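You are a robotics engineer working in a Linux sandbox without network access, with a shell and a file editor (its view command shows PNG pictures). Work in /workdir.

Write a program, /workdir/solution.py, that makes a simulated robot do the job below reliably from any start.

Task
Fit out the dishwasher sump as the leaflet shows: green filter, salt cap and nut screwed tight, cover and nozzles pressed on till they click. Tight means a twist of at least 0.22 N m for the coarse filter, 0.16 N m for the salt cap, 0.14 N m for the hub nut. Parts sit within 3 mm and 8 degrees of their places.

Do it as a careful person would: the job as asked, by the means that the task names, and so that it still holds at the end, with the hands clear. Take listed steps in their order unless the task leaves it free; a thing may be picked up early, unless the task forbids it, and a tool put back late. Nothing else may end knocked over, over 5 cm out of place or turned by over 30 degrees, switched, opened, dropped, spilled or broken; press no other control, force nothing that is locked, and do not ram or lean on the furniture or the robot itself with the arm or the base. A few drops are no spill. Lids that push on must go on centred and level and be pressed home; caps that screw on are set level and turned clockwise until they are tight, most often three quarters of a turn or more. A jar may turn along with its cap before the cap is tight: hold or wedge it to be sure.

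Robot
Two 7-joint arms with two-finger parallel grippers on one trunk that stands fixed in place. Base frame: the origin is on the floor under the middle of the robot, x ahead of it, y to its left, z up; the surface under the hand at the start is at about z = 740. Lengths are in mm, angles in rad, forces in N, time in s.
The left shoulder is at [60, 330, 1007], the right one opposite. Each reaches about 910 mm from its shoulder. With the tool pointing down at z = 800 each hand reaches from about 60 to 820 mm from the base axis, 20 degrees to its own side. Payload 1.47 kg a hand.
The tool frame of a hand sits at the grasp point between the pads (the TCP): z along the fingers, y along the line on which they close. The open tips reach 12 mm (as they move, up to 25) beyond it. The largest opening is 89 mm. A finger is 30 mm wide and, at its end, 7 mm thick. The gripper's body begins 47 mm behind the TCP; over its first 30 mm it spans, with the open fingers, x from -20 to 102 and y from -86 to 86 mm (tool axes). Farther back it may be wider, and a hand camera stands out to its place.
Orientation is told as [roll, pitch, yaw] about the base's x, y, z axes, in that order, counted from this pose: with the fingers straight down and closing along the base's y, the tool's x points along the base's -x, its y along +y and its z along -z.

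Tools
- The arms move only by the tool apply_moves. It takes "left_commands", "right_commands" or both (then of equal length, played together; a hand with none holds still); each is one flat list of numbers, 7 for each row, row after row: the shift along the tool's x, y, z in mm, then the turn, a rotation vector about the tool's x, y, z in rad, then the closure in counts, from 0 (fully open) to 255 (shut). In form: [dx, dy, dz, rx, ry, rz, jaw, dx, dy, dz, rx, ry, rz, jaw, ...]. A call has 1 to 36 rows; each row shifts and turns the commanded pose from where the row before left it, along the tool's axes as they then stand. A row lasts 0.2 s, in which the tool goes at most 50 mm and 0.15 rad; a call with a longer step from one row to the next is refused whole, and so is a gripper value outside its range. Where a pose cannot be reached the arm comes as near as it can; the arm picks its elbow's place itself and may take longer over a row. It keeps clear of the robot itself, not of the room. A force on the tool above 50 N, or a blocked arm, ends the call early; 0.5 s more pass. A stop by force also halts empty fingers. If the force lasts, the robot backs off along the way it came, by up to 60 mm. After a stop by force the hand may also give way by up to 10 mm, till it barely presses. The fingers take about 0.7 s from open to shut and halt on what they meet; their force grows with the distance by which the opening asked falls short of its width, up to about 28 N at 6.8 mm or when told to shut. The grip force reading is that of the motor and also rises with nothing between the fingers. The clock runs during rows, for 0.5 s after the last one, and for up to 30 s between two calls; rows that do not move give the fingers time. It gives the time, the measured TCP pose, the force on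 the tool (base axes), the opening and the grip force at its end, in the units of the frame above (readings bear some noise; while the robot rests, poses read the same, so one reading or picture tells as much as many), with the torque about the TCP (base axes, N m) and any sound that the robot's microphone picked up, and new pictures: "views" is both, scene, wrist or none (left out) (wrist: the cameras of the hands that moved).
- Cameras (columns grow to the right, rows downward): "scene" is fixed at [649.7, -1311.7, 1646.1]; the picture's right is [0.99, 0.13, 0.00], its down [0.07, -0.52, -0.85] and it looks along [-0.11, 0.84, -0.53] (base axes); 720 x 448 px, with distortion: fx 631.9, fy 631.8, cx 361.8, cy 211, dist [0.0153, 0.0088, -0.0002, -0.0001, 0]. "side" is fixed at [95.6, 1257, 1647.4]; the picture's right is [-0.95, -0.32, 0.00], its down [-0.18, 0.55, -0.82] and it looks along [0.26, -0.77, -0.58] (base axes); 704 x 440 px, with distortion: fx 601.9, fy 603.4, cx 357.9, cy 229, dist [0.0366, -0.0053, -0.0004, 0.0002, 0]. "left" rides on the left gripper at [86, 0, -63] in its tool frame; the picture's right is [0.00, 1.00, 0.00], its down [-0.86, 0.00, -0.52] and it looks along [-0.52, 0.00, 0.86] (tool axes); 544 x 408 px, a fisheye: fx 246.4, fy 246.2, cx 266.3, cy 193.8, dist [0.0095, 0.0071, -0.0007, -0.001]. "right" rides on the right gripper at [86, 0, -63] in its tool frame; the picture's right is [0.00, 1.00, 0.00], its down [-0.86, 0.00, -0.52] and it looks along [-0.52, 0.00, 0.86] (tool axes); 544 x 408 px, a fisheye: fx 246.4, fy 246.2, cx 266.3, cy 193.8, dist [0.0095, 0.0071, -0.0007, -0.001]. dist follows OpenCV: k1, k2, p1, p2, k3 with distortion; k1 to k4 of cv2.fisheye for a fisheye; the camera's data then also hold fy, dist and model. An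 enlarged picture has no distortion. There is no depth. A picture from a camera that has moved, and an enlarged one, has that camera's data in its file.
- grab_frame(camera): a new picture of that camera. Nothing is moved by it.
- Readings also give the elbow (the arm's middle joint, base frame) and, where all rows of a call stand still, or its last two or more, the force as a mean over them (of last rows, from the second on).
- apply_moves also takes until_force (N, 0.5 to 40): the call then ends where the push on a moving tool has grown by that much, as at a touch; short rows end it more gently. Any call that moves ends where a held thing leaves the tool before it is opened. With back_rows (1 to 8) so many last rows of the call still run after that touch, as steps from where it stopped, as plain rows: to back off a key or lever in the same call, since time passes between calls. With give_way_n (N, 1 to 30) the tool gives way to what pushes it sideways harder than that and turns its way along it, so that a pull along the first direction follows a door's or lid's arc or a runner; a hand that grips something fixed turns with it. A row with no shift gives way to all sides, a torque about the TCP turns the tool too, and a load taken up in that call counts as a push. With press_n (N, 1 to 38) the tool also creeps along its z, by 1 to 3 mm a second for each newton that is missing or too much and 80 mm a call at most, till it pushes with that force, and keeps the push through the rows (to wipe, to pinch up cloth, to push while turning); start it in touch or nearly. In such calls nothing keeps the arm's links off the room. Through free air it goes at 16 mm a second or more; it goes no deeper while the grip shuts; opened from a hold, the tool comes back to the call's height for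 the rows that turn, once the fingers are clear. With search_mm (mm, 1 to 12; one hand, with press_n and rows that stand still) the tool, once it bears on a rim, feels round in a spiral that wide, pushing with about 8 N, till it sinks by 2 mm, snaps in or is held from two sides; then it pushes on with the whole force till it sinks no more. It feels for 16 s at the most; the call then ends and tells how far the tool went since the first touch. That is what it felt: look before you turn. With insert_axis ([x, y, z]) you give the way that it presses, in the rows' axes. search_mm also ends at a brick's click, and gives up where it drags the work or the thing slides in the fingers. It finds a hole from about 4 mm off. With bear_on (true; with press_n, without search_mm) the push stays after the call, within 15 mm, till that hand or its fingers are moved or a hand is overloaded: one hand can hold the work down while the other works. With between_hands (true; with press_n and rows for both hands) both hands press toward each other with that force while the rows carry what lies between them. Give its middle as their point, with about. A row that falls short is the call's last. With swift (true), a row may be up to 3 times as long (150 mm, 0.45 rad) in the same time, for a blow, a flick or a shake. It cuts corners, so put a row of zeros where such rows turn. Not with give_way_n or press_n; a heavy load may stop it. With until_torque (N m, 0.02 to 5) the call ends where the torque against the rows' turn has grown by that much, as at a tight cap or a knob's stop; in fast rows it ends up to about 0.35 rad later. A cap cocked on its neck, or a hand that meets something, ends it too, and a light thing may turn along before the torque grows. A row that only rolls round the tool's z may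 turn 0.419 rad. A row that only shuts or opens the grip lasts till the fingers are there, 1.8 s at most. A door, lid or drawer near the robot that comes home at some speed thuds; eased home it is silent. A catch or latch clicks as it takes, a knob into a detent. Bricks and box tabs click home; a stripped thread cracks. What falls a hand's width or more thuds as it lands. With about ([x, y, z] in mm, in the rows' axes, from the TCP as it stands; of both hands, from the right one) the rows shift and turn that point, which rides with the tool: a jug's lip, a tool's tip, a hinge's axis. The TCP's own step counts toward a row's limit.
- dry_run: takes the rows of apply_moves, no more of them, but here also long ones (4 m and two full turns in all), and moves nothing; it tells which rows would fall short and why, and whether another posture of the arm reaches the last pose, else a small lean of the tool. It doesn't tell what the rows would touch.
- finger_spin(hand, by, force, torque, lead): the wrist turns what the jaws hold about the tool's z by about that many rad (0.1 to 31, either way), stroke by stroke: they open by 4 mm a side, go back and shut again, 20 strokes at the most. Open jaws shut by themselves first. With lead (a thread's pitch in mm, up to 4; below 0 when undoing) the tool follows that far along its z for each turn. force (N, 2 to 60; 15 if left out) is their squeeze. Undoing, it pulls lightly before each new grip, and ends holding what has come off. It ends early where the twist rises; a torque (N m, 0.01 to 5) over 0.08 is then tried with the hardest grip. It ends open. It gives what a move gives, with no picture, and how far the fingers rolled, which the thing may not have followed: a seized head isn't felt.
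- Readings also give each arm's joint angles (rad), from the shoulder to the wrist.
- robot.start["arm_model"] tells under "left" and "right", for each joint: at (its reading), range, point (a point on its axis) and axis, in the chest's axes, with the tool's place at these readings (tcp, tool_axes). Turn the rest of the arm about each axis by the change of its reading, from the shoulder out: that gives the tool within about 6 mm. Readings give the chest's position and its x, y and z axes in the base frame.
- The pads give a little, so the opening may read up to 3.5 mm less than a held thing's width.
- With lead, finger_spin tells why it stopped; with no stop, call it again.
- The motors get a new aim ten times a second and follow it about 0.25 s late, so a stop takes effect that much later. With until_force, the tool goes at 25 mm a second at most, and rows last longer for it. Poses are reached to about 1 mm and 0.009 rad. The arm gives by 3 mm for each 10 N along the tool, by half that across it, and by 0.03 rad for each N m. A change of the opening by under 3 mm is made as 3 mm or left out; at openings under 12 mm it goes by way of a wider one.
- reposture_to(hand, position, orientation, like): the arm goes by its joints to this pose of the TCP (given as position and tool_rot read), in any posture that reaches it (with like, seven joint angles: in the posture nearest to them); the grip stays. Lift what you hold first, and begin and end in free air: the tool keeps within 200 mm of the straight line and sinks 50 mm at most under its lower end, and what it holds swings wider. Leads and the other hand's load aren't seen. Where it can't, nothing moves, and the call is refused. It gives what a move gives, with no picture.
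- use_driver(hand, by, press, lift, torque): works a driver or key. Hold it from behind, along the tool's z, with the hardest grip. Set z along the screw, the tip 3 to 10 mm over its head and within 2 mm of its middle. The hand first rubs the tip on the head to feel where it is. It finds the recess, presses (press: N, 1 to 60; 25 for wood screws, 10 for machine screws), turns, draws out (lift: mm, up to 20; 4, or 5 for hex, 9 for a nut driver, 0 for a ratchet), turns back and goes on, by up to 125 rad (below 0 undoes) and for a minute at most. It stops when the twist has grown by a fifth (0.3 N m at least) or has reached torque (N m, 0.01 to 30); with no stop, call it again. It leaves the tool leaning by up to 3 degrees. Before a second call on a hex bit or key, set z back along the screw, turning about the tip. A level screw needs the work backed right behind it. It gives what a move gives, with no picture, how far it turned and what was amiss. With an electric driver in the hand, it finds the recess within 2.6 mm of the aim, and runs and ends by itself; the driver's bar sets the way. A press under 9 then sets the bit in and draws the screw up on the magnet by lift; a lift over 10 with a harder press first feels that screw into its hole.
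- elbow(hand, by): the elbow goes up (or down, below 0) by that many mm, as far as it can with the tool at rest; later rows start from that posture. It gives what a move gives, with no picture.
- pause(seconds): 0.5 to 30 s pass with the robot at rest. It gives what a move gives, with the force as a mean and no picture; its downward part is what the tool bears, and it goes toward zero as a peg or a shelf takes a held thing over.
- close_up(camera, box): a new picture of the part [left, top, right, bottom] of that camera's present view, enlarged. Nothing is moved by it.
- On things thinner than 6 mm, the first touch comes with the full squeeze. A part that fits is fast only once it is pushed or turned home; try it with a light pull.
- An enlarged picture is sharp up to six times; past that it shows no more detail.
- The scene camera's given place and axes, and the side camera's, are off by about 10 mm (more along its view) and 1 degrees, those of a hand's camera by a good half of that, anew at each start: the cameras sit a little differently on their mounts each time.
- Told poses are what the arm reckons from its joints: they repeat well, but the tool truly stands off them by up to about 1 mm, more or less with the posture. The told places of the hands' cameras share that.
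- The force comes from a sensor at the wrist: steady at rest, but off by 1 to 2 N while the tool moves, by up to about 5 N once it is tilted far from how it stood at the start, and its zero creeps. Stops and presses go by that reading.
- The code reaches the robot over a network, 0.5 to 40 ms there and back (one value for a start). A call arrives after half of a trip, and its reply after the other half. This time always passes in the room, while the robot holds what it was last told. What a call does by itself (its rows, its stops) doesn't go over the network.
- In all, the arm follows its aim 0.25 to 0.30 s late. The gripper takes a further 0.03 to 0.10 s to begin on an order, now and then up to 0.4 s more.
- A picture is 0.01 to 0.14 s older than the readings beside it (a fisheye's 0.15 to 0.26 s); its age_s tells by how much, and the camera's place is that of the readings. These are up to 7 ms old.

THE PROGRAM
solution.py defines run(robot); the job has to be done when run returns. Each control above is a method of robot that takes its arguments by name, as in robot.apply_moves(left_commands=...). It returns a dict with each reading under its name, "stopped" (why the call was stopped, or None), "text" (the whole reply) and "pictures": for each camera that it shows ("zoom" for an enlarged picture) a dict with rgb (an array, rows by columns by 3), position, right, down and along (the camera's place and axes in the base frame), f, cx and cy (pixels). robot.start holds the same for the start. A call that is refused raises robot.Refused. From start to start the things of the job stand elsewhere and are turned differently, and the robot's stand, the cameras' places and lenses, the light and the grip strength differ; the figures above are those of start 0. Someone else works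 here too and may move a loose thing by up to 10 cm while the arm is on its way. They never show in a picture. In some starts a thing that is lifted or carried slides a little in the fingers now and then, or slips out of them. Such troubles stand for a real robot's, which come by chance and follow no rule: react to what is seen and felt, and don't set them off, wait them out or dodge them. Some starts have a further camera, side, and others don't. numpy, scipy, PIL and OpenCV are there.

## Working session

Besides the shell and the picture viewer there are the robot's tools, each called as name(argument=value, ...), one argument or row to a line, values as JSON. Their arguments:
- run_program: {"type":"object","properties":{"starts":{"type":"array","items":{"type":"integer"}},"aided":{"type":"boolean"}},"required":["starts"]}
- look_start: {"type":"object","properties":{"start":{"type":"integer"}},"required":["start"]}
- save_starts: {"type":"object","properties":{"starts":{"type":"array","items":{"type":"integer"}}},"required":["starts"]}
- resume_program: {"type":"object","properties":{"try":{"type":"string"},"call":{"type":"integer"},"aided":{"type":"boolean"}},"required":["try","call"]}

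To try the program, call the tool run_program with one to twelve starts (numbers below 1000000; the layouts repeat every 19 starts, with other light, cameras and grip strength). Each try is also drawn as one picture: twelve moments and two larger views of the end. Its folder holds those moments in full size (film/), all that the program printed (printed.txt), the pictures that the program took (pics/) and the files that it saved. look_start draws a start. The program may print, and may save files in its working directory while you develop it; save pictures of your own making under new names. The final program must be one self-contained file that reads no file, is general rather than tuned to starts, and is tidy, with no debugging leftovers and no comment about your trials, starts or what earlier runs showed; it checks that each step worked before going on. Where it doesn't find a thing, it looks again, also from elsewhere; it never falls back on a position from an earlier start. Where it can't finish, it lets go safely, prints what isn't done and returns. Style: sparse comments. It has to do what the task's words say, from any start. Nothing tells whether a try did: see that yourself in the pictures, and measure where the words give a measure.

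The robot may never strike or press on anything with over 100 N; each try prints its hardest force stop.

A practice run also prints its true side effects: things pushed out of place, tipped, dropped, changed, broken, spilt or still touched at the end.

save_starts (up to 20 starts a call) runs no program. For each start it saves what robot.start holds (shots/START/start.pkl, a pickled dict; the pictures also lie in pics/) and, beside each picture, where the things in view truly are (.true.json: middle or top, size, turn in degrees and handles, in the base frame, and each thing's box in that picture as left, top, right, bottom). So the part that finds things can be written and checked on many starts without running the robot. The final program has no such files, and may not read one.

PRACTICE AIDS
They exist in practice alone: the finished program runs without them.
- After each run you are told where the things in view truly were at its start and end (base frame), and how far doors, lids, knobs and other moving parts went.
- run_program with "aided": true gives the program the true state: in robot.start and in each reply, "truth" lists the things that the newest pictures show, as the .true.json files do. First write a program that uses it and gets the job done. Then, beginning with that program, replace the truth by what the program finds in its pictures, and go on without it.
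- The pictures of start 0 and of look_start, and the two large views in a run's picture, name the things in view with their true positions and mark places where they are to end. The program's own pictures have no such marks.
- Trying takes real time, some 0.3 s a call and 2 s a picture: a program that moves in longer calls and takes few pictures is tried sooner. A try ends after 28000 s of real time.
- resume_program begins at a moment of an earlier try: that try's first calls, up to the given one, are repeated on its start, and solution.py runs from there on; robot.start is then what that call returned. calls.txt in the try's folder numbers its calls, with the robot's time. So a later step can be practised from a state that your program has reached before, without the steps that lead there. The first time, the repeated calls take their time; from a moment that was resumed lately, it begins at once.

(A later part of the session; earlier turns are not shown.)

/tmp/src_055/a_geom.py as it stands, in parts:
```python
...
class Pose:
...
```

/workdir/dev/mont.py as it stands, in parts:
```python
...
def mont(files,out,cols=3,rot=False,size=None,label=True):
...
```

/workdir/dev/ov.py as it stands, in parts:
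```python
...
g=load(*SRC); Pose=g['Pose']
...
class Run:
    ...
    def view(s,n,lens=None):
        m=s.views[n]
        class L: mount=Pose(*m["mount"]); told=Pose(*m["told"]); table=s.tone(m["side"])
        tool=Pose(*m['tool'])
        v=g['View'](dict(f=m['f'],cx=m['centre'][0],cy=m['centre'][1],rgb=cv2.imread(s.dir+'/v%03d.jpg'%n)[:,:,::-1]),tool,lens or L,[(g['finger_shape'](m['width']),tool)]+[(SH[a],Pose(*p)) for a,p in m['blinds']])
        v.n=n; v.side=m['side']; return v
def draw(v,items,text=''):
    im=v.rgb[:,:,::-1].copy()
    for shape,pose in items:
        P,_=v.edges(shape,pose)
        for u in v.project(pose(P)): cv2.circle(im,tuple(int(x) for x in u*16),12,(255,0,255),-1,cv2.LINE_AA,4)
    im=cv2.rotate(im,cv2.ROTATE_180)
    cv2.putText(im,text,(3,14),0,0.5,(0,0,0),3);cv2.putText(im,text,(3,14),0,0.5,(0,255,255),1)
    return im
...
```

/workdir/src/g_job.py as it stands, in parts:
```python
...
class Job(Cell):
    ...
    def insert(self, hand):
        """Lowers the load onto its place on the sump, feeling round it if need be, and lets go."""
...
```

run_program(
  starts=[183,202,221,240],
)

```text
start 183: the program ran to its end; ended at 1746 s after 1189 calls; force stops 0; side effects: none; picture: runs/064_start183/film.png
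truly, at the start (base frame, mm): dishwasher sump middle [515.0, 10.0, 805.0], turned -90.0 degrees; pump impeller middle [657.0, 137.0, 750.0], turned -23.0 degrees; check valve middle [361.0, 36.0, 754.0], turned 170.0 degrees; sieve plate middle [626.0, 301.0, 761.0], turned -88.0 degrees; fine filter middle [484.0, 235.0, 778.0], turned 120.0 degrees; bearing ring middle [513.0, -340.0, 757.0], turned -94.0 degrees; spare spray arm middle [495.0, -419.0, 756.0], turned 169.0 degrees; pump cover middle [366.0, 384.0, 760.0], turned 69.0 degrees; coarse filter middle [501.0, 339.0, 778.0], turned -99.0 degrees; salt cap middle [362.0, 493.0, 755.0], turned 46.0 degrees; hub nut middle [655.0, 79.0, 748.0], turned -49.0 degrees; orange nozzle middle [364.0, -20.0, 749.0], turned 21.0 degrees; teal nozzle middle [410.0, -300.0, 757.0], turned 133.0 degrees; teal nozzle middle [516.0, -486.0, 749.0], turned 93.0 degrees; teal nozzle middle [605.0, -361.0, 757.0], turned 14.0 degrees; teal nozzle middle [359.0, -96.0, 749.0], turned 121.0 degrees
truly, at the end (base frame, mm): dishwasher sump middle [515.0, 10.0, 805.0], turned -90.0 degrees; pump impeller middle [472.0, -26.0, 810.0], turned -40.0 degrees; check valve middle [472.0, -82.0, 804.0], turned 170.0 degrees; sieve plate middle [502.0, 66.0, 809.0], turned -90.0 degrees; fine filter middle [502.0, 65.0, 784.0], turned 102.0 degrees; bearing ring middle [513.0, -340.0, 757.0], turned -94.0 degrees; spare spray arm middle [495.0, -419.0, 756.0], turned 169.0 degrees; pump cover middle [472.0, -26.0, 813.0], turned 16.0 degrees; coarse filter middle [501.0, 339.0, 778.0], turned -99.0 degrees; salt cap middle [569.0, -72.0, 809.0], turned 150.0 degrees; hub nut middle [400.0, 300.0, 756.0], turned 71.0 degrees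; orange nozzle middle [560.0, -279.0, 757.0], turned 180.0 degrees; teal nozzle middle [410.0, -300.0, 757.0], turned 133.0 degrees; teal nozzle middle [516.0, -486.0, 749.0], turned 93.0 degrees; teal nozzle middle [605.0, -361.0, 757.0], turned 14.0 degrees; teal nozzle middle [381.0, -139.0, 749.0], turned 90.0 degrees
The salt cap is tight at 0.28 N m.
Setback: the fine filter slipped in the fingers.
Setback: the fine filter slipped from the fingers.
Setback: the fine filter was not found.
Setback: the fine filter was not found.
Setback: the fine filter was not found.
Setback: the fine filter was not found.
Setback: the fine filter was not found.
Setback: the fine filter was not found.
Gave up: the fine filter was not found. Not done: fine filter, coarse filter, bearing ring, spray arm, hub nut, teal nozzle, teal nozzle, teal nozzle, teal nozzle, orange nozzle, orange nozzle.

start 202: the program ran to its end; ended at 1704 s after 1371 calls; force stops 0; side effects: none; picture: runs/064_start202/film.png
truly, at the start (base frame, mm): dishwasher sump middle [515.0, 10.0, 805.0], turned -90.0 degrees; pump impeller middle [657.0, 137.0, 750.0], turned -23.0 degrees; check valve middle [361.0, 36.0, 754.0], turned 170.0 degrees; sieve plate middle [626.0, 302.0, 761.0], turned -88.0 degrees; fine filter middle [484.0, 235.0, 778.0], turned 120.0 degrees; bearing ring middle [513.0, -340.0, 757.0], turned -94.0 degrees; spare spray arm middle [495.0, -419.0, 756.0], turned 169.0 degrees; pump cover middle [366.0, 384.0, 760.0], turned 69.0 degrees; coarse filter middle [501.0, 339.0, 778.0], turned -99.0 degrees; salt cap middle [361.0, 493.0, 755.0], turned 46.0 degrees; hub nut middle [655.0, 79.0, 748.0], turned -48.0 degrees; orange nozzle middle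 [364.0, -20.0, 749.0], turned 21.0 degrees; teal nozzle middle [410.0, -300.0, 757.0], turned 134.0 degrees; teal nozzle middle [516.0, -486.0, 749.0], turned 93.0 degrees; teal nozzle middle [605.0, -361.0, 757.0], turned 14.0 degrees; teal nozzle middle [359.0, -96.0, 749.0], turned 121.0 degrees
truly, at the end (base frame, mm): dishwasher sump middle [516.0, 11.0, 805.0], turned -90.0 degrees; pump impeller middle [473.0, -25.0, 810.0], turned -48.0 degrees; check valve middle [473.0, -81.0, 804.0], turned 171.0 degrees; sieve plate middle [502.0, 65.0, 809.0], turned -90.0 degrees; fine filter middle [502.0, 65.0, 784.0], turned 101.0 degrees; bearing ring middle [576.0, 10.0, 842.0], turned -58.0 degrees; spare spray arm middle [576.0, 11.0, 853.0], turned -90.0 degrees; pump cover middle [473.0, -26.0, 813.0], turned 21.0 degrees; coarse filter middle [502.0, 66.0, 804.0], turned -90.0 degrees; salt cap middle [570.0, -71.0, 809.0], turned 168.0 degrees; hub nut middle [576.0, 11.0, 870.0], turned 73.0 degrees; orange nozzle middle [575.0, 145.0, 863.0], turned 95.0 degrees; teal nozzle middle [576.0, -44.0, 863.0], turned 59.0 degrees; teal nozzle middle [576.0, -84.0, 863.0], turned -104.0 degrees; teal nozzle middle [575.0, 106.0, 863.0], turned 132.0 degrees; teal nozzle middle [575.0, 66.0, 863.0], turned -180.0 degrees
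The salt cap is tight at 0.24 N m.
The coarse filter is tight at 0.53 N m.
The hub nut is tight at 0.40 N m.
Setback: the spray arm was not seen.

start 221: the program ran to its end; ended at 1669 s after 1340 calls; force stops 0; side effects: none; picture: runs/064_start221/film.png
truly, at the start (base frame, mm): dishwasher sump middle [515.0, 10.0, 805.0], turned -90.0 degrees; pump impeller middle [657.0, 137.0, 750.0], turned -23.0 degrees; check valve middle [361.0, 36.0, 754.0], turned 170.0 degrees; sieve plate middle [626.0, 302.0, 761.0], turned -88.0 degrees; fine filter middle [484.0, 235.0, 778.0], turned 120.0 degrees; bearing ring middle [513.0, -340.0, 757.0], turned -94.0 degrees; spare spray arm middle [495.0, -419.0, 756.0], turned 169.0 degrees; pump cover middle [366.0, 384.0, 760.0], turned 69.0 degrees; coarse filter middle [501.0, 339.0, 778.0], turned -99.0 degrees; salt cap middle [361.0, 493.0, 755.0], turned 46.0 degrees; hub nut middle [655.0, 79.0, 748.0], turned -48.0 degrees; orange nozzle middle [364.0, -20.0, 749.0], turned 21.0 degrees; teal nozzle middle [410.0, -300.0, 757.0], turned 134.0 degrees; teal nozzle middle [516.0, -486.0, 749.0], turned 93.0 degrees; teal nozzle middle [605.0, -361.0, 757.0], turned 14.0 degrees; teal nozzle middle [359.0, -96.0, 749.0], turned 121.0 degrees
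truly, at the end (base frame, mm): dishwasher sump middle [515.0, 10.0, 805.0], turned -90.0 degrees; pump impeller middle [472.0, -25.0, 810.0], turned -43.0 degrees; check valve middle [472.0, -81.0, 804.0], turned 170.0 degrees; sieve plate middle [502.0, 65.0, 809.0], turned -90.0 degrees; fine filter middle [502.0, 65.0, 784.0], turned 100.0 degrees; bearing ring middle [575.0, 10.0, 842.0], turned -60.0 degrees; spare spray arm middle [575.0, 10.0, 853.0], turned -90.0 degrees; pump cover middle [472.0, -26.0, 813.0], turned 23.0 degrees; coarse filter middle [502.0, 65.0, 804.0], turned -91.0 degrees; salt cap middle [569.0, -72.0, 809.0], turned 154.0 degrees; hub nut middle [575.0, 10.0, 870.0], turned -74.0 degrees; orange nozzle middle [576.0, -125.0, 863.0], turned 81.0 degrees; teal nozzle middle [575.0, -45.0, 863.0], turned 62.0 degrees; teal nozzle middle [574.0, 105.0, 863.0], turned 163.0 degrees; teal nozzle middle [576.0, -85.0, 863.0], turned 150.0 degrees; teal nozzle middle [574.0, 65.0, 863.0], turned 178.0 degrees
The salt cap is tight at 0.25 N m.
The coarse filter is tight at 0.53 N m.
The hub nut is tight at 0.25 N m.

start 240: the program ran to its end; ended at 1656 s after 1363 calls; force stops 0; side effects: none; picture: runs/064_start240/film.png
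truly, at the start (base frame, mm): dishwasher sump middle [515.0, 10.0, 805.0], turned -90.0 degrees; pump impeller middle [657.0, 137.0, 750.0], turned -23.0 degrees; check valve middle [361.0, 36.0, 754.0], turned 170.0 degrees; sieve plate middle [626.0, 302.0, 761.0], turned -88.0 degrees; fine filter middle [484.0, 235.0, 778.0], turned 120.0 degrees; bearing ring middle [513.0, -340.0, 757.0], turned -94.0 degrees; spare spray arm middle [495.0, -419.0, 756.0], turned 169.0 degrees; pump cover middle [366.0, 384.0, 760.0], turned 69.0 degrees; coarse filter middle [501.0, 339.0, 778.0], turned -99.0 degrees; salt cap middle [361.0, 493.0, 755.0], turned 46.0 degrees; hub nut middle [655.0, 79.0, 748.0], turned -48.0 degrees; orange nozzle middle [364.0, -20.0, 749.0], turned 21.0 degrees; teal nozzle middle [410.0, -300.0, 757.0], turned 134.0 degrees; teal nozzle middle [516.0, -486.0, 749.0], turned 93.0 degrees; teal nozzle middle [605.0, -361.0, 757.0], turned 14.0 degrees; teal nozzle middle [359.0, -96.0, 749.0], turned 121.0 degrees
truly, at the end (base frame, mm): dishwasher sump middle [515.0, 10.0, 805.0], turned -90.0 degrees; pump impeller middle [472.0, -25.0, 810.0], turned -44.0 degrees; check valve middle [472.0, -81.0, 804.0], turned 169.0 degrees; sieve plate middle [503.0, 66.0, 809.0], turned -90.0 degrees; fine filter middle [502.0, 65.0, 784.0], turned 97.0 degrees; bearing ring middle [575.0, 10.0, 842.0], turned -60.0 degrees; spare spray arm middle [575.0, 10.0, 853.0], turned -90.0 degrees; pump cover middle [472.0, -26.0, 813.0], turned 22.0 degrees; coarse filter middle [502.0, 65.0, 804.0], turned -92.0 degrees; salt cap middle [569.0, -72.0, 809.0], turned 159.0 degrees; hub nut middle [575.0, 10.0, 870.0], turned -73.0 degrees;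 orange nozzle middle [575.0, -125.0, 863.0], turned -49.0 degrees; teal nozzle middle [575.0, -45.0, 863.0], turned 36.0 degrees; teal nozzle middle [575.0, -85.0, 863.0], turned -103.0 degrees; teal nozzle middle [575.0, 105.0, 863.0], turned 132.0 degrees; teal nozzle middle [575.0, 65.0, 863.0], turned -180.0 degrees
The salt cap is tight at 0.30 N m.
The coarse filter is tight at 0.47 N m.
The hub nut is tight at 0.25 N m.
```

```bash
cd /workdir; L=runs/064_start183/log.txt; n=$(grep -n "===== fine filter" $L | cut -d: -f1); sed -n "$n,+95p" $L | cut -c1-210
```

```text
 507  693.6 ===== fine filter cpu 95
 507  693.6 > study left fine filter
 508  695.1       . l repos 0  [507.2 248.5 863.1] F [ 0.   0.4 -0.1] Tz -0.01 w 88.7 
 511  698.8       . l repos 0  [496.4 212.3 863. ] F [ 0.   0.3 -0.5] Tz -0.01 w 88.7 
 513  700.0     fit#98 pin_down fine filter v [87, 88] score 0.82 [484.07 235.18 747.67] tilt 0.6>-89 yaw 1.7 moved [-0.09 -0.41 -0.41] [ 1.   -0.54 -0.  ]
 513  700.0     fit#99 pin_down fine filter v [87, 88] score 0.82 [484.07 235.18 747.67] tilt 0.6>-89 yaw 1.7 moved [-0.09 -0.41 -0.41] [ 1.   -0.54 -0.  ]
 513  700.0     fit#100 pin_down fine filter v [87, 88] score 0.82 [484.07 235.18 747.67] tilt 0.6>-89 yaw 1.7 moved [-0.09 -0.41 -0.41] [ 1.   -0.54 -0.  ]
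 513  700.0     fit#101 right_way_round fine filter v [87, 88] score 0.58 [484.03 235.18 747.68] tilt 0.6>-87 yaw 1.7 moved [-0.03  0.01  0.01] [-0.02  0.02  0.  ]
 513  700.0     fit#102 right_way_round fine filter v [87, 88] score 0.38 [483.36 235.15 807.84] tilt 179.4>46 yaw 3.5 moved [-0.5   0.5   0.17] [-0.17 -0.44  1.82]
 513  700.0     fit#103 settle fine filter v [87, 88] score 0.58 [483.96 235.04 747.67] tilt 0.4>-78 yaw 3.2 moved [-0.07 -0.04 -0.33] [0.39 0.08 1.47]
 513  700.0 < study True cpu 1.2
 513  700.0 > settings  fine filter
 513  700.0 < settings  cpu 0.4
 513  700.0 > pick fine filter <left cost 0.1 [484.07 234.53 821.22] tilt 0.4>-78 yaw 108.2 w 55+14 q [ 0.09  0.13  0.14  2.36 -0.04  0.66 -1.  ]>
 514  702.4       . l apply 1  [496.4 212.3 863. ] F [ 0.   0.2 -0.1] Tz 0.0 w 69.5 
 515  703.3       . l apply 2  [496.6 212.3 886.4] F [ 0.   0.  -0.4] Tz 0.0 w 69.5 
 516  704.3       . l repos 0  [484.1 234.3 885.8] F [ 0.2  0.  -0.1] Tz 0.0 w 69.5 
 517  705.4       . l apply 2  [484.4 234.3 860.6] F [ 0.  -0.2 -0.1] Tz 0.0 w 69.5 
 518  707.8       . l apply 9 {'until_force': 6} [484.3 234.7 821. ] F [ 0.2 -0.1  0. ] Tz -0.01 w 69.5 
 520  708.9     fit#104 pick fine filter v [89] score 0.73 [483.42 235.14 747.45] tilt 0.9>-32 yaw 3.0 moved [-0.19  0.06 -0.22] [ 0.08  0.67 -0.18]
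 521  710.5       . l apply 1  [484.2 234.8 821.2] F [-0.2  0.6  2.4] Tz -0.02 w 54.1 
 522  711.9       . l apply 4  [483.8 234.8 856.1] F [ 0.3  0.1 -0.3] Tz -0.01 w 54.1 
 524  713.0     fit#105 check_grip fine filter v [90] score 0.69 [484.2  235.4  781.89] tilt 0.9>-129 yaw 2.9 moved [ 0.47 -0.1  -0.06] [-0.05 -1.33 -0.02]
 524  713.0 > insert left
 525  714.2       . l apply 2  [484.  234.6 931.1] F [ 0.1  0.3 -0.4] Tz -0.01 w 54.1 
 526  716.2       . l repos 0  [503.1  66.  930.3] F [ 0.2 -0.1 -0.4] Tz 0.0 w 54.1 
 527  717.9       . l apply 2  [502.7  64.7 898.5] F [ 0.3  0.2 -0.3] Tz 0.0 w 54.1 
 529  719.1     fit#106 check_grip fine filter v [91] score 0.69 [502.11  64.93 824.65] tilt 0.3>-62 yaw -15.2 moved [-0.01  0.01 -0.04] [-0.02  0.02  0.  ]
 530  719.1     fit#107 sight_sump sump v [92] score 0.73 [526.61   9.38 739.93] tilt 0.1>-27 yaw -90.2 moved [-0.29 -0.03 -0.1 ] [0.03 0.06 0.04]
 531  720.1       . l apply 2  [502.4  64.6 883.7] F [0. 0. 0.] Tz 0.01 w 54.1 
 532  720.9       . l apply 1  [502.4  64.7 880.4] F [ 0.4  0.3 -0.4] Tz -0.01 w 54.1 
 533  721.6       . l apply 1  [502.6  64.4 877.9] F [ 0.  -0.4 -0.1] Tz 0.0 w 54.1 
 534  722.4       . l apply 1  [502.4  64.5 875.6] F [ 0.2  0.2 -0.3] Tz -0.01 w 54.1 
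 535  723.2       . l apply 1  [502.6  64.5 872.3] F [0.5 0.1 0.1] Tz 0.0 w 54.1 
 536  723.9       . l apply 1  [502.5  64.7 870.1] F [ 0.1  0.  -0.1] Tz 0.0 w 54.1 
 537  724.7       . l apply 1  [502.6  64.9 867.8] F [ 0.1 -0.2 -0.5] Tz -0.01 w 54.1 
 538  725.5       . l apply 1  [502.6  64.7 865.3] F [ 0.1  0.  -0.3] Tz 0.0 w 54.1 
 539  726.2       . l apply 1  [502.5  64.8 862.8] F [-0.1 -0.1 -0.2] Tz 0.0 w 53.6 
 540  726.7       . l apply 1  [502.4  65.  861.8] F [ 0.   0.2 -0.4] Tz -0.01 w 24.5 stopped in row 1 (left hand): the held thing left the tool; the commanded pose is now the measured one
 540  726.7   ! SETBACK in insert the fine filter slipped in the fingers
 540  726.7 > withdraw 
 541  728.0       . l apply 4  [502.7  65.  901.7] F [ 0.  -0.4 -0.3] Tz -0.01 w 0.0 
 541  728.0   ! SETBACK in withdraw the fine filter slipped from the fingers
 541  728.0 > withdraw 
 542  729.4       . l apply 4  [502.8  65.  941.6] F [ 0.   0.  -0.4] Tz 0.0 w 0.0 
 542  729.4 > regain 
 543  730.8       . l apply 1  [503.   65.  941.8] F [-0.2  0.3 -0.2] Tz 0.0 w 88.7 
 544  735.0       . l repos 0  [ 529.4  112.8 1019.3] F [ 0.   0.1 -0.2] Tz 0.0 w 88.7 
 547  739.7       . l repos 0  [ 521.6  -44.3 1039.4] F [ 0.1  0.1 -0.1] Tz -0.01 w 88.7 
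 549  740.8     fit#108 regain sump v [93, 94] score 0.61 [527.19   9.64 740.25] tilt 0.0>-113 yaw -90.1 moved [0.55 0.19 0.32] [ 0.04 -0.02  0.01]
 549  740.8 > search fine filter
 550  742.3       . l repos 0  [599.4  13.7 967.3] F [0.1 0.1 0.3] Tz -0.01 w 88.7 
 553  746.5       . l repos 0  [498.3 174.5 967.5] F [ 0.2  0.2 -0.3] Tz 0.0 w 88.7 
 555  747.6     fit#109 spot fine filter v [95, 96] score 0.01 [659.21  97.41 803.45] tilt 170.0>160 yaw 174.3 moved [-3.71  1.2   3.91] [  -8.85 -170.14   -4.4 ]
 555  747.6     fit#110 spot fine filter v [96] score 0.21 [ 407.34 -128.57  753.19] tilt 9.5>-55 yaw -89.7 moved [ 2.2  15.39 12.78] [  1.81  10.36 -89.07]
 555  747.6     fit#111 spot fine filter v [96, 95] score 0.02 [566.89 187.77 739.77] tilt 2.7>19 yaw -6.5 moved [-1.75  0.23 -0.27] [-1.01  2.51 -6.45]
 555  747.6 > survey 
 556  753.8       . l repos 0  [ 378.9  460.8 1076.7] F [ 0.   0.2 -0.1] Tz -0.01 w 88.7 
 559  757.6       . l repos 0  [ 589.2  555.  1076.2] F [0.1 0.  0.1] Tz 0.0 w 88.7 
 562  760.0       . l repos 0  [ 683.   521.8 1084.3] F [-0.2  0.  -0.1] Tz -0.01 w 88.7 
 565  762.4       . l repos 0  [ 684.5  315.  1084.3] F [ 0.5 -0.3  0.1] Tz 0.01 w 88.7 
 568  766.2       . l repos 0  [ 523.   232.8 1075.8] F [-0.1  0.1 -0.5] Tz 0.0 w 88.7 
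 571  769.0       . l repos 0  [ 330.   233.3 1076.2] F [ 0.   0.  -0.1] Tz -0.01 w 88.7 
 574  771.8       . l repos 0  [ 286.    40.8 1076.4] F [ 0.   0.3 -0.5] Tz 0.01 w 88.7 
 577  775.8       . l repos 0  [ 509.3  118.3 1084.5] F [-0.4  0.1 -0.4] Tz 0.0 w 88.7 
 580  779.2       . l repos 0  [ 695.1  207.4 1069.2] F [-0.4  0.1 -0.1] Tz -0.01 w 88.7 
 583  781.5       . r apply 1  [ 249.7 -519.1 1060.3] F [-1.1  1.   0.3] Tz 0.0 w 88.7 
 584  784.5       . l repos 0  [ 473.2  362.9 1064.1] F [-0.1  0.  -0.3] Tz 0.0 w 88.7 
 585  787.2       . l repos 0  [ 250.1  519.9 1059.8] F [-0.4  0.1 -0.5] Tz 0.0 w 88.7 
 586  789.2       . r repos 0  [ 376.8 -457.4 1073.1] F [-1.4  1.3  0.4] Tz -0.09 w 88.7 
 589  793.0       . r repos 0  [ 505.5 -515.3 1081.4] F [-0.7  1.5  0.4] Tz -0.11 w 88.7 
 592  795.9       . r repos 0  [ 685.3 -516.8 1081.5] F [-0.4  1.3  0.4] Tz -0.11 w 88.7 
 595  799.1       . r repos 0  [ 776.5 -308.2 1073.3] F [-0.9  1.5  0.4] Tz -0.07 w 88.7 
 598  802.8       . r repos 0  [ 505.  -311.6 1082.1] F [-0.8  1.8  0.8] Tz -0.16 w 88.7 
 601  806.6       . r repos 0  [ 326.8 -231.6 1073.4] F [-0.9  1.2  0.8] Tz -0.05 w 88.7 
 604  810.4       . r repos 0  [ 320.4 -114.2 1081.5] F [-1.1  1.4  0.6] Tz -0.16 w 88.7 
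 607  813.3       . r repos 0  [ 508.  -112.4 1081.8] F [-1.3  1.8  0.7] Tz -0.19 w 88.7 
 610  816.8       . r repos 0  [ 638.3  -32.8 1070. ] F [-1.3  1.8  0.8] Tz -0.19 w 88.7 
 612  817.9 < survey  cpu 3.0
 612  817.9     fit#112 spot fine filter v [101, 102] score 0.01 [505.74 339.31 752.05] tilt 5.6>-155 yaw -179.9 moved [1.05 0.06 3.9 ] [   8.02    3.74 -179.6 ]
 612  817.9     fit#113 spot fine filter v [100, 101] score 0.06 [682.7  329.94 741.16] tilt 7.7>-58 yaw -89.6 moved [-3.18  2.48  0.89] [  2.04   8.34 -89.18]
 612  817.9     fit#114 spot fine filter v [99] score 0.33 [745.51 582.41 760.91] tilt 79.7>70 yaw 85.1 moved [ 1.79  2.08 -3.76] [-46.52  70.53  59.77]
 612  817.9     fit#115 spot fine filter v [102, 101, 103] score 0.14 [380.99 248.74 772.86] tilt 94.2>176 yaw -4.8 moved [ 1.14  4.75 -7.33] [-129.87    4.45  120.79]
 612  817.9     fit#116 spot fine filter v [110, 111, 109] score 0.04 [ 469.86 -325.01  785.78] tilt 96.6>-2 yaw 179.2 moved [-4.36  4.13 -2.68] [ 1.31 96.61 -1.33]
 612  817.9     fit#117 spot fine filter v [111, 110] score 0.04 [ 353.93 -331.55  775.41] tilt 86.2>71 yaw 110.1 moved [-0.22  0.72 -0.62] [-50.89  75.9   58.68]
 612  817.9     fit#118 spot fine filter v [104, 113] score 0.67 [486.87  64.64 824.52] tilt 88.6>0 yaw -21.0 moved [ 2.87  0.67 -6.83] [-0.45 88.63 -0.38]
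 612  817.9     fit#119 spot fine filter v [104, 105] score 0.47 [568.99 121.8  824.39] tilt 86.3>-140 yaw -144.4 moved [-2.08  2.71 -5.75] [ 100.54   36.46 -107.4 ]
 612  817.9     fit#120 spot fine filter v [113, 112] score 0.45 [464.86 -86.58 830.07] tilt 86.9>1 yaw 71.7 moved [ 0.82 -2.31  1.77] [ 6.53 86.7   7.72]
 612  817.9 > study left fine filter
 613  823.4       . r repos 0  [ 443.7 -276.3 1065.4] F [-1.2  1.2  0.5] Tz -0.04 w 88.7 
 614  826.8       . r repos 0  [ 250.7 -519.1 1060.6] F [-0.8  1.1  0.4] Tz 0.0 w 88.7 
 615  829.4       . l repos 0  [373.9 284.4 985.1] F [-0.2  0.1  0.1] Tz 0.0 w 88.7 
 616  831.0       . l repos 0  [497.1  47.4 909.8] F [-0.1  0.4  0. ] Tz -0.01 w 88.7 
 619  837.0       . l repos 0  [525.7  89.9 910.4] F [-0.2  0.1  0.1] Tz -0.01 w 88.7 
 621  838.1     fit#121 pin_down fine filter v [115, 116] score 0.47 [487.91  64.53 822.95] tilt 86.3>1 yaw -72.4 moved [ 0.97  0.28 -0.35] [-11.52  -2.4    0.25]
 621  838.1     fit#122 pin_down fine filter v [115, 116] score 0.48 [551.01  63.96 823.84] tilt 83.4>178 yaw 179.7 moved [4.35 0.12 2.06] [  8.17   0.94 178.23]
```

```bash
cd /workdir && for s in 183 202 221 240; do L=runs/064_start$s/log.txt; echo == $s; grep "spot board with collars v \[1" $L | cut -c1-150;  grep -B4 -A6 "> pick teal nozzle <right cost [0-9.]* \[ *4[01][0-9.]* *-[23][09]" $L | cut -c1-200; done; grep -B12 -A3 "SETBACK" runs/064_start202/log.txt | cut -c1-200 | head -40
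```

```text
== 183
 109  151.3     fit#6 spot board with collars v [14, 13, 10] score 1.33 [ 502.   -344.03  737.83] tilt 0.6>99 yaw -4.2 moved [-0.01  0.06 -2.17] [   0
== 202
 111  151.1     fit#5 spot board with collars v [13, 14, 10] score 1.31 [ 503.38 -344.44  738.18] tilt 0.7>56 yaw -4.1 moved [-0.56 -0.35 -1.82] [  -0
 937 1237.3 < settings  cpu 0.1
 937 1237.3 > dislodge teal nozzle 
 937 1237.3 > detour teal nozzle 
 937 1237.3 < detour <right cost 4.7 [ 411.64 -297.69  779.9 ] tilt 30.1>-136 yaw 43.6 w 18+12 q [ 0.07 -0.03  0.    2.76  1.62  0.32  0.9 ]> <right cost 4.1 [382.31 160.   772.36] tilt 30.0>180 yaw 0
 937 1237.3 > pick teal nozzle <right cost 4.7 [ 411.64 -297.69  779.9 ] tilt 30.1>-136 yaw 43.6 w 18+12 q [ 0.07 -0.03  0.    2.76  1.62  0.32  0.9 ]>
 938 1242.5       . r apply 1  [ 412.5 -304.4  813.1] F [ 0.5 -0.7 -0.5] Tz 0.0 w 30.7 
 939 1243.4       . r apply 2  [ 412.3 -304.8  838. ] F [ 0.4 -1.  -0.7] Tz -0.01 w 30.7 
 940 1245.5       . r repos 0  [ 411.5 -298.   838.5] F [ 0.2 -0.8 -0.6] Tz 0.05 w 30.7 
 941 1246.4       . r apply 2  [ 411.6 -298.   819.4] F [ 0.9 -1.  -0.8] Tz 0.1 w 30.7 
 942 1248.8       . r apply 9 {'until_force': 6} [ 412.2 -297.9  779.7] F [ 0.4 -0.5 -0.4] Tz 0.05 w 30.7 
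 944 1249.9     fit#163 pick teal nozzle v [143] score 0.87 [ 401.82 -307.72  757.49] tilt 89.9>44 yaw -43.5 moved [-0.23 -0.87 -0.03] [-0.02  0.01  0.13]
== 221
 108  147.9     fit#6 spot board with collars v [13, 14, 10] score 1.30 [ 503.01 -343.86  737.88] tilt 0.6>37 yaw -4.2 moved [-0.91  0.19 -2.12] [  -0
 921 1205.0 < settings  cpu 0.1
 921 1205.0 > dislodge teal nozzle 
 921 1205.0 > detour teal nozzle 
 921 1205.0 < detour <right cost 4.4 [ 408.87 -301.14  777.7 ] tilt 20.1>43 yaw -137.2 w 18+6 q [ 0.18  0.18 -0.    2.41 -0.25  0.86 -0.38]> <right cost 3.3 [ 380.   -138.14  770.59] tilt 20.0>-90 yaw
 921 1205.0 > pick teal nozzle <right cost 4.4 [ 408.87 -301.14  777.7 ] tilt 20.1>43 yaw -137.2 w 18+6 q [ 0.18  0.18 -0.    2.41 -0.25  0.86 -0.38]>
 922 1209.8       . r apply 1  [ 412.4 -309.8  815.9] F [-0.7 -0.1  0.1] Tz 0.0 w 24.7 
 923 1210.8       . r apply 2  [ 412.4 -309.8  841.1] F [-0.9  0.1  0. ] Tz 0.0 w 24.7 
 924 1213.2       . r repos 0  [ 409.  -300.1  841.1] F [ 0.1 -0.3  0.1] Tz -0.01 w 24.7 
 925 1214.2       . r apply 2  [ 407.9 -300.1  817. ] F [-0.2 -0.3 -0.1] Tz -0.01 w 24.7 
 926 1216.6       . r apply 9 {'until_force': 6} [ 409.1 -300.7  776.9] F [ 1.1 -0.9  0.9] Tz 0.01 w 24.5 
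 928 1217.7     fit#171 pick teal nozzle v [143] score 0.71 [ 402.46 -307.42  757.62] tilt 89.9>44 yaw 132.7 moved [0.2  0.06 0.11] [ 0.08 -0.09  0.83]
== 240
 109  142.4     fit#7 spot board with collars v [14, 13, 10] score 1.36 [ 502.73 -344.79  737.17] tilt 0.4>111 yaw -4.3 moved [-1.29 -0.73 -2.83] [   
 902 1147.4 < settings  cpu 0.1
 902 1147.4 > dislodge teal nozzle 
 902 1147.4 > detour teal nozzle 
 902 1147.4 < detour <right cost 4.7 [ 410.44 -297.99  780.08] tilt 30.1>-137 yaw 43.4 w 18+12 q [ 0.07 -0.03  0.    2.77  1.62  0.32  0.9 ]> <right cost 4.1 [382.29 160.   772.36] tilt 30.0>180 yaw 0
 902 1147.4 > pick teal nozzle <right cost 4.7 [ 410.44 -297.99  780.08] tilt 30.1>-137 yaw 43.4 w 18+12 q [ 0.07 -0.03  0.    2.77  1.62  0.32  0.9 ]>
 903 1151.7       . r apply 1  [ 406.8 -309.6  817.6] F [ 0.1 -1.2  0.8] Tz 0.0 w 30.0 
 904 1152.7       . r apply 2  [ 407.2 -309.5  843.1] F [ 0.  -1.   0.7] Tz 0.01 w 30.0 
 905 1154.6       . r repos 0  [ 411.2 -298.2  842.4] F [-0.4 -1.   0.4] Tz 0.03 w 30.0 
 906 1155.5       . r apply 2  [ 411.6 -298.2  819. ] F [-0.2 -0.9  0.6] Tz 0.03 w 30.0 
 907 1157.9       . r apply 9 {'until_force': 6} [ 411.3 -298.1  779.3] F [-0.1 -0.7  0.9] Tz 0.03 w 30.0 
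 909 1159.0     fit#170 pick teal nozzle v [141] score 0.80 [ 400.84 -306.9   758.02] tilt 90.0>43 yaw 56.4 moved [0.04 0.19 0.3 ] [-0.04  0.04  0.02]
1256 1579.8       . l apply 1  [ 561.7 -126.9  873. ] F [ 0.4 -1.7  5.1] Tz 0.2 w 17.6 
1257 1580.6       . l apply 1  [ 561.  -127.   873.5] F [ 0.5 -1.7  3.4] Tz 0.24 w 17.6 
1258 1581.3       . l apply 1  [ 561.  -127.1  873.9] F [-0.3 -1.5  2.4] Tz 0.23 w 17.6 
1259 1582.1       . l apply 1  [ 560.9 -126.8  875. ] F [ 0.2 -2.   1.3] Tz 0.28 w 17.6 
1260 1583.0       . l apply 1  [ 560.9 -126.7  874.9] F [ 0.3 -1.6  0.4] Tz 0.25 w 30.4 
1261 1584.2       . l apply 3  [ 560.5 -126.8  905.1] F [ 0.1 -1.8  0.3] Tz 0.28 w 30.4 
1261 1584.2 > inspect orange nozzle 2.7
1262 1585.3       . l apply 1  [ 560.6 -126.8  905.2] F [-0.2 -1.9  0.4] Tz 0.27 w 88.8 
1263 1586.5       . l apply 2  [ 560.3 -126.5  930.3] F [-0.3 -1.5  0.5] Tz 0.23 w 88.8 
1264 1588.4       . l repos 0  [ 561.7 -115.4  929.9] F [ 0.5 -0.4 -0.1] Tz 0.07 w 88.8 
1265 1590.1       . l repos 0  [ 563.3 -104.4  930.4] F [1.3 0.3 0.2] Tz -0.05 w 88.8 
1266 1591.1       . l apply 2  [ 562.9 -104.7  916.3] F [1.5 0.1 0.6] Tz -0.05 w 88.8 
1268 1592.2   ! SETBACK in inspect the spray arm was not seen
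1268 1592.2 > withdraw 
1269 1593.6       . l apply 4  [ 562.6 -104.8  956.8] F [1.2 0.5 0.3] Tz -0.05 w 88.8 
1269 1593.6 > regain 
```

```bash
cd /workdir && for d in runs/0{49,50,53,54,55,56,61,62,63,64}_*; do s=$(grep -h "Setback" $d/printed.txt | sed 's/Setback: //' | uniq -c | tr '\n' ';' | tr -s ' '); [ -n "$s" ] && echo "$(basename $d): $s"; done; ls -d runs/0{49,50,53,54,55,56,61,62,63,64}_* | wc -l; for f in runs/0{4[4-9],5*,6*}_*/log.txt; do grep -H -B3 "SETBACK in [a-z_]* the .* slipped" $f | grep -v DROPPED | awk -v f=$f '/left the tool/{l=$0} /SETBACK/{if(l!=""){split(l,a,"F"); print a[1], substr($0,index($0,"SETBACK"))}; l=""}' ; done 2>/dev/null | sed 's/runs.//; s/.log.txt//' | tr -s ' ' | cut -c1-150
```

```text
049_start105:  1 the fine filter did not go onto its place.; 1 the spray arm slipped in the fingers.; 1 the spray arm slipped from the fingers.;
049_start106:  1 the sieve plate slipped from the fingers.;
049_start107:  1 the orange nozzle does not sit on its place.;
049_start114:  1 the teal nozzle has moved in the fingers.;
050_start108:  3 no free way was found for the right hand.;
050_start110:  1 the salt cap slipped in the fingers.; 1 the salt cap slipped from the fingers.; 1 the bearing ring slipped from the fingers.; 7 no way was found to take the bearing ring.;
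050_start112:  1 the hub nut is no longer where it was.;
053_start118:  1 the coarse filter is no longer where it was.;
053_start123:  1 the orange nozzle is no longer where it was.;
054_start126:  1 the bearing ring slipped from the fingers.; 1 the fingers met something beside the teal nozzle.;
054_start127:  1 the hub nut is no longer where it was.;
054_start131:  1 the hub nut is no longer where it was.;
054_start133:  1 the orange nozzle did not find its socket.;
055_start137:  1 the spray arm is no longer where it was.;
055_start138:  1 the fine filter slipped from the fingers.;
055_start140:  1 the hub nut is no longer where it was.;
055_start141:  1 the pump cover can't be fitted with this grip.;
061_start171:  1 the bearing ring slipped from the fingers.;
061_start173:  1 the check valve slipped from the fingers.;
061_start174:  1 the bearing ring slipped from the fingers.;
061_start175:  1 the fine filter slipped in the fingers.; 1 the fine filter slipped from the fingers.; 1 the coarse filter slipped from the fingers.; 1 the coarse filter is no longer where it was.; 1 the orange nozzle slipped from the fingers.;
063_start183:  8 the fingers met something beside the teal nozzle.;
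064_start183:  1 the fine filter slipped in the fingers.; 1 the fine filter slipped from the fingers.; 6 the fine filter was not found.;
064_start202:  1 the spray arm was not seen.;
63
044_start50- 942 1324.2 . l apply 4 [651.5 92.3 972.8] SETBACK in withdraw the hub nut slipped from the fingers
046_start52- 394 584.4 . l apply 4 [682.9 502.3 810.7] SETBACK in pick the sieve plate slipped from the fingers
047_start60- 204 347.0 . l repos 0 [382.3 421. 811.7] SETBACK in put_down the check valve slipped from the fingers
047_start74- 535 748.7 . l apply 2 [456.3 178. 930.1] SETBACK in insert the fine filter slipped from the fingers
047_start74- 627 861.3 . l apply 2 [546.8 245.1 902.7] SETBACK in insert the coarse filter slipped from the fingers
048_start81-1244 1651.5 . r repos 0 [ 363.8 -284. 939.3] SETBACK in plug the orange nozzle slipped from the fingers
048_start93- 454 638.6 . l apply 4 [721.2 250.3 921.3] SETBACK in insert the sieve plate slipped from the fingers
050_start110- 382 535.6 . l apply 5 [563.6 370.8 810.8] SETBACK in pick the salt cap slipped in the fingers
050_start110- 678 898.2 . r repos 0 [586.3 -4.5 907. ] SETBACK in insert the bearing ring slipped from the fingers
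057_start143-1104 1433.1 . r repos 0 [ 531.2 -238.1 924.4] SETBACK in plug the teal nozzle slipped from the fingers
059_start159- 182 310.6 . r repos 0 [ 655.3 -409.5 851. ] SETBACK in put_down the orange nozzle slipped from the fingers
059_start169- 380 516.1 . l apply 4 [586.6 393.8 935.4] SETBACK in insert the salt cap slipped from the fingers
060_start166- 415 579.2 . l apply 4 [682.5 503.4 810. ] SETBACK in pick the sieve plate slipped from the fingers
064_start183- 540 726.7 . l apply 1 [502.4 65. 861.8] SETBACK in insert the fine filter slipped in the fingers
```

```bash
cd /workdir && cat > solution.py <<'E'
def run(robot):
    print(robot.start["text"])
    robot.close_up(camera="right", box=[186, 150, 346, 310])
    robot.close_up(camera="right", box=[146, 120, 386, 360])
E
./py - <<'E'
import sys; sys.path.insert(0,'dev')
from ov import *
np.set_printoptions(precision=2,suppress=True)
ims=[]
for name,vs in (('064_start202',(141,142,143)),('064_start221',(141,142,143)),('064_start240',(139,140,141))):
    r=Run(name); st=r.states[-1]
    board=[Pose(*p) for n,p,_,_ in st['things'] if n=='board with collars'][0]
    views=[r.view(n) for n in vs]
    S=g['Shape'](SH['board with collars'].solids[1:],step=2)
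    pose,a=g['fit'](S,board,views[:2],(3,2)+g['FINE'],g['doubt']((3,3,1),(0.002,0.002,0.02)))
    pt=np.array([-100,50,8.]); print(name,board.p,np.degrees(board.yaw),'moved',pose(pt)-board(pt),np.degrees(pose.yaw-board.yaw),a)
    ims+=[draw(v,[(S,board)]) for v in views]
mont(ims,'/tmp/m.png',label=False,cols=3,size=400)
E
```

```text
064_start202 [ 503.38 -344.44  740.  ] -4.0912104617893705 moved [0.16 0.31 0.75] -0.028154678724746605 0.5443271123977854
064_start221 [ 503.01 -343.86  740.  ] -4.1767548195513085 moved [ 0.69 -0.89  0.53] -0.12340492354950307 0.5252212940641133
064_start240 [ 502.73 -344.79  740.  ] -4.263399138764568 moved [-0.74 -0.09  0.99] 0.05331159700860368 0.5627290188492146
```

View /tmp/m.png

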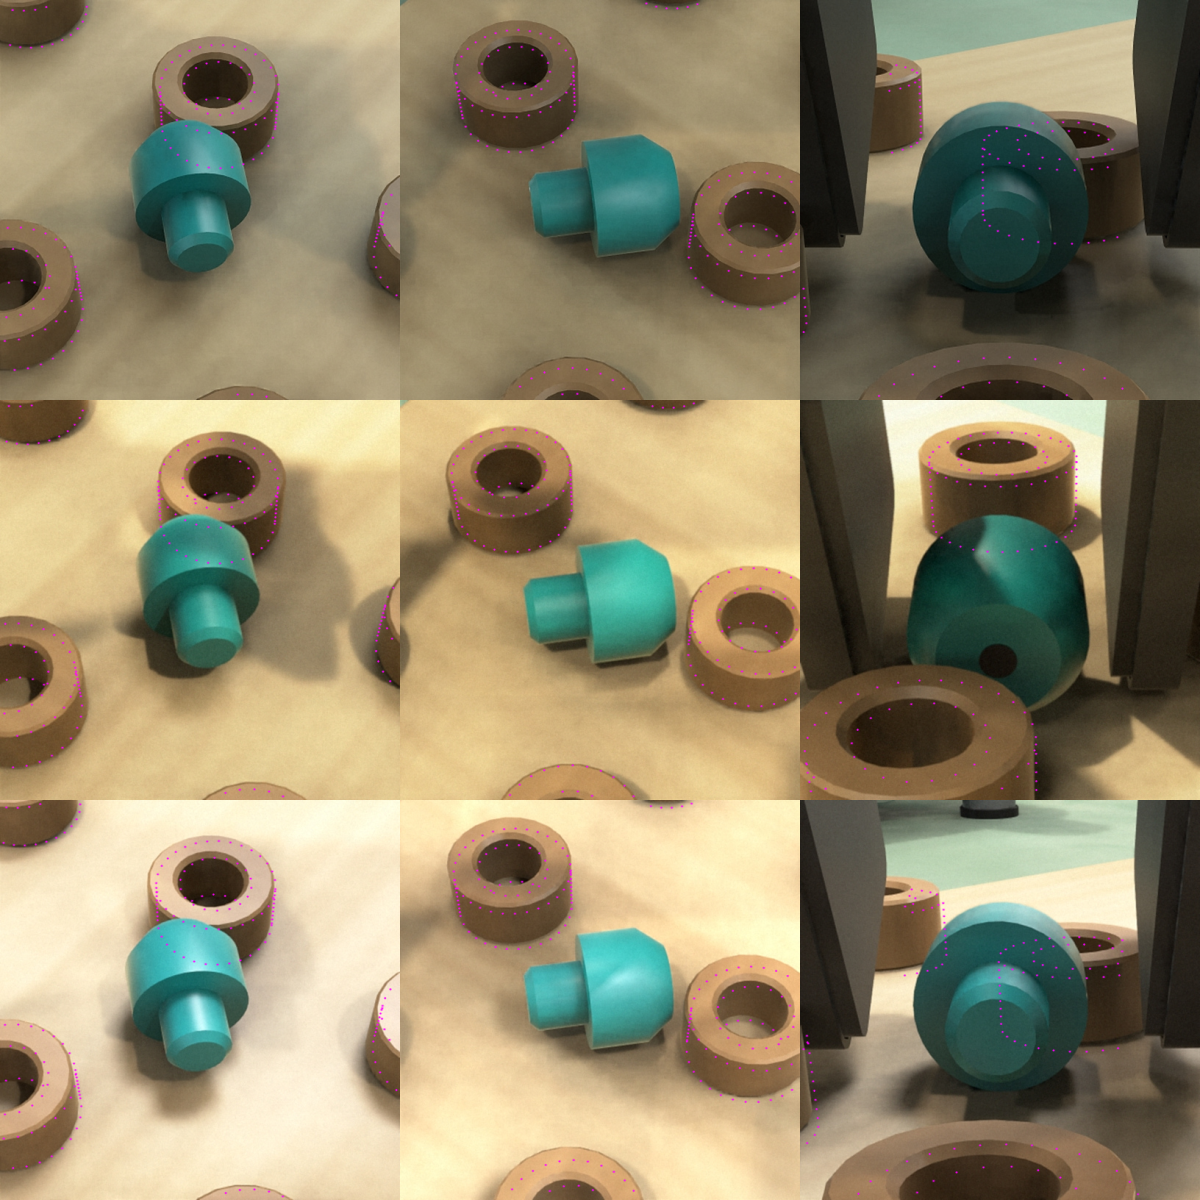

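resume_program(
  try="063_start183",
  call=947,
)

```text
start 183: the program ran to its end; ended at 1267 s after 2 calls; force stops 0; side effects: none; picture: runs/065_start183/film.png
truly, at the start (base frame, mm): dishwasher sump middle [515.0, 10.0, 805.0], turned -90.0 degrees; pump impeller middle [657.0, 137.0, 750.0], turned -23.0 degrees; check valve middle [361.0, 36.0, 754.0], turned 170.0 degrees; sieve plate middle [626.0, 301.0, 761.0], turned -88.0 degrees; fine filter middle [484.0, 235.0, 778.0], turned 120.0 degrees; bearing ring middle [513.0, -340.0, 757.0], turned -94.0 degrees; spare spray arm middle [495.0, -419.0, 756.0], turned 169.0 degrees; pump cover middle [366.0, 384.0, 760.0], turned 69.0 degrees; coarse filter middle [501.0, 339.0, 778.0], turned -99.0 degrees; salt cap middle [362.0, 493.0, 755.0], turned 46.0 degrees; hub nut middle [655.0, 79.0, 748.0], turned -49.0 degrees; orange nozzle middle [364.0, -20.0, 749.0], turned 21.0 degrees; teal nozzle middle [410.0, -300.0, 757.0], turned 133.0 degrees; teal nozzle middle [516.0, -486.0, 749.0], turned 93.0 degrees; teal nozzle middle [605.0, -361.0, 757.0], turned 14.0 degrees; teal nozzle middle [359.0, -96.0, 749.0], turned 121.0 degrees
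truly, at the end (base frame, mm): dishwasher sump middle [515.0, 10.0, 805.0], turned -90.0 degrees; pump impeller middle [472.0, -26.0, 810.0], turned -52.0 degrees; check valve middle [472.0, -82.0, 804.0], turned 169.0 degrees; sieve plate middle [502.0, 65.0, 809.0], turned -90.0 degrees; fine filter middle [502.0, 65.0, 784.0], turned 99.0 degrees; bearing ring middle [575.0, 10.0, 842.0], turned -59.0 degrees; spare spray arm middle [575.0, 10.0, 853.0], turned -91.0 degrees; pump cover middle [472.0, -26.0, 813.0], turned 23.0 degrees; coarse filter middle [502.0, 65.0, 804.0], turned -91.0 degrees; salt cap middle [569.0, -72.0, 809.0], turned 149.0 degrees; hub nut middle [575.0, 10.0, 870.0], turned -67.0 degrees; orange nozzle middle [379.0, 161.0, 749.0], turned -89.0 degrees; teal nozzle middle [410.0, -300.0, 757.0], turned 134.0 degrees; teal nozzle middle [516.0, -486.0, 749.0], turned 93.0 degrees; teal nozzle middle [605.0, -361.0, 757.0], turned 14.0 degrees; teal nozzle middle [576.0, 65.0, 863.0], turned 178.0 degrees
time: 1266.6
left_position: [250.2, 520.0, 1059.3]
left_tool_rot: [-0.002, 0.0, 1.199]
left_ft_force: [-0.2, 0.4, 0.1]
left_torque: [-0.06, -0.03, -0.02]
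left_gripper_width: 88.7
left_grip_force: 0.0
left_joint angles: [-0.716, -0.728, -0.047, 2.391, -0.031, 1.478, -2.691]
left_elbow: [-59.0, 229.1, 1261.0]
right_position: [407.9, -301.2, 782.5]
right_tool_rot: [0.0, 0.0, 0.752]
right_ft_force: [-0.8, 1.6, 0.1]
right_torque: [-0.2, -0.16, 0.01]
right_gripper_width: 24.8
right_grip_force: 0.0
right_joint angles: [-0.012, -0.009, 0.094, 2.684, 0.0, 0.466, 2.473]
right_elbow: [109.9, -326.0, 1299.8]
right joints allow a turn about the tool's z of: [0.524, -5.411]
chest position: [0.0, -0.1, 1007.1]
chest axes: [[1.0, 0.0, 0.0], [0.0, 1.0, 0.0], [0.0, 0.0, 1.0]]
stopped in row 9 (right hand): the force on the tool changed by as much as was asked; the commanded pose now lies on the row's line, as far along as the tool got
```

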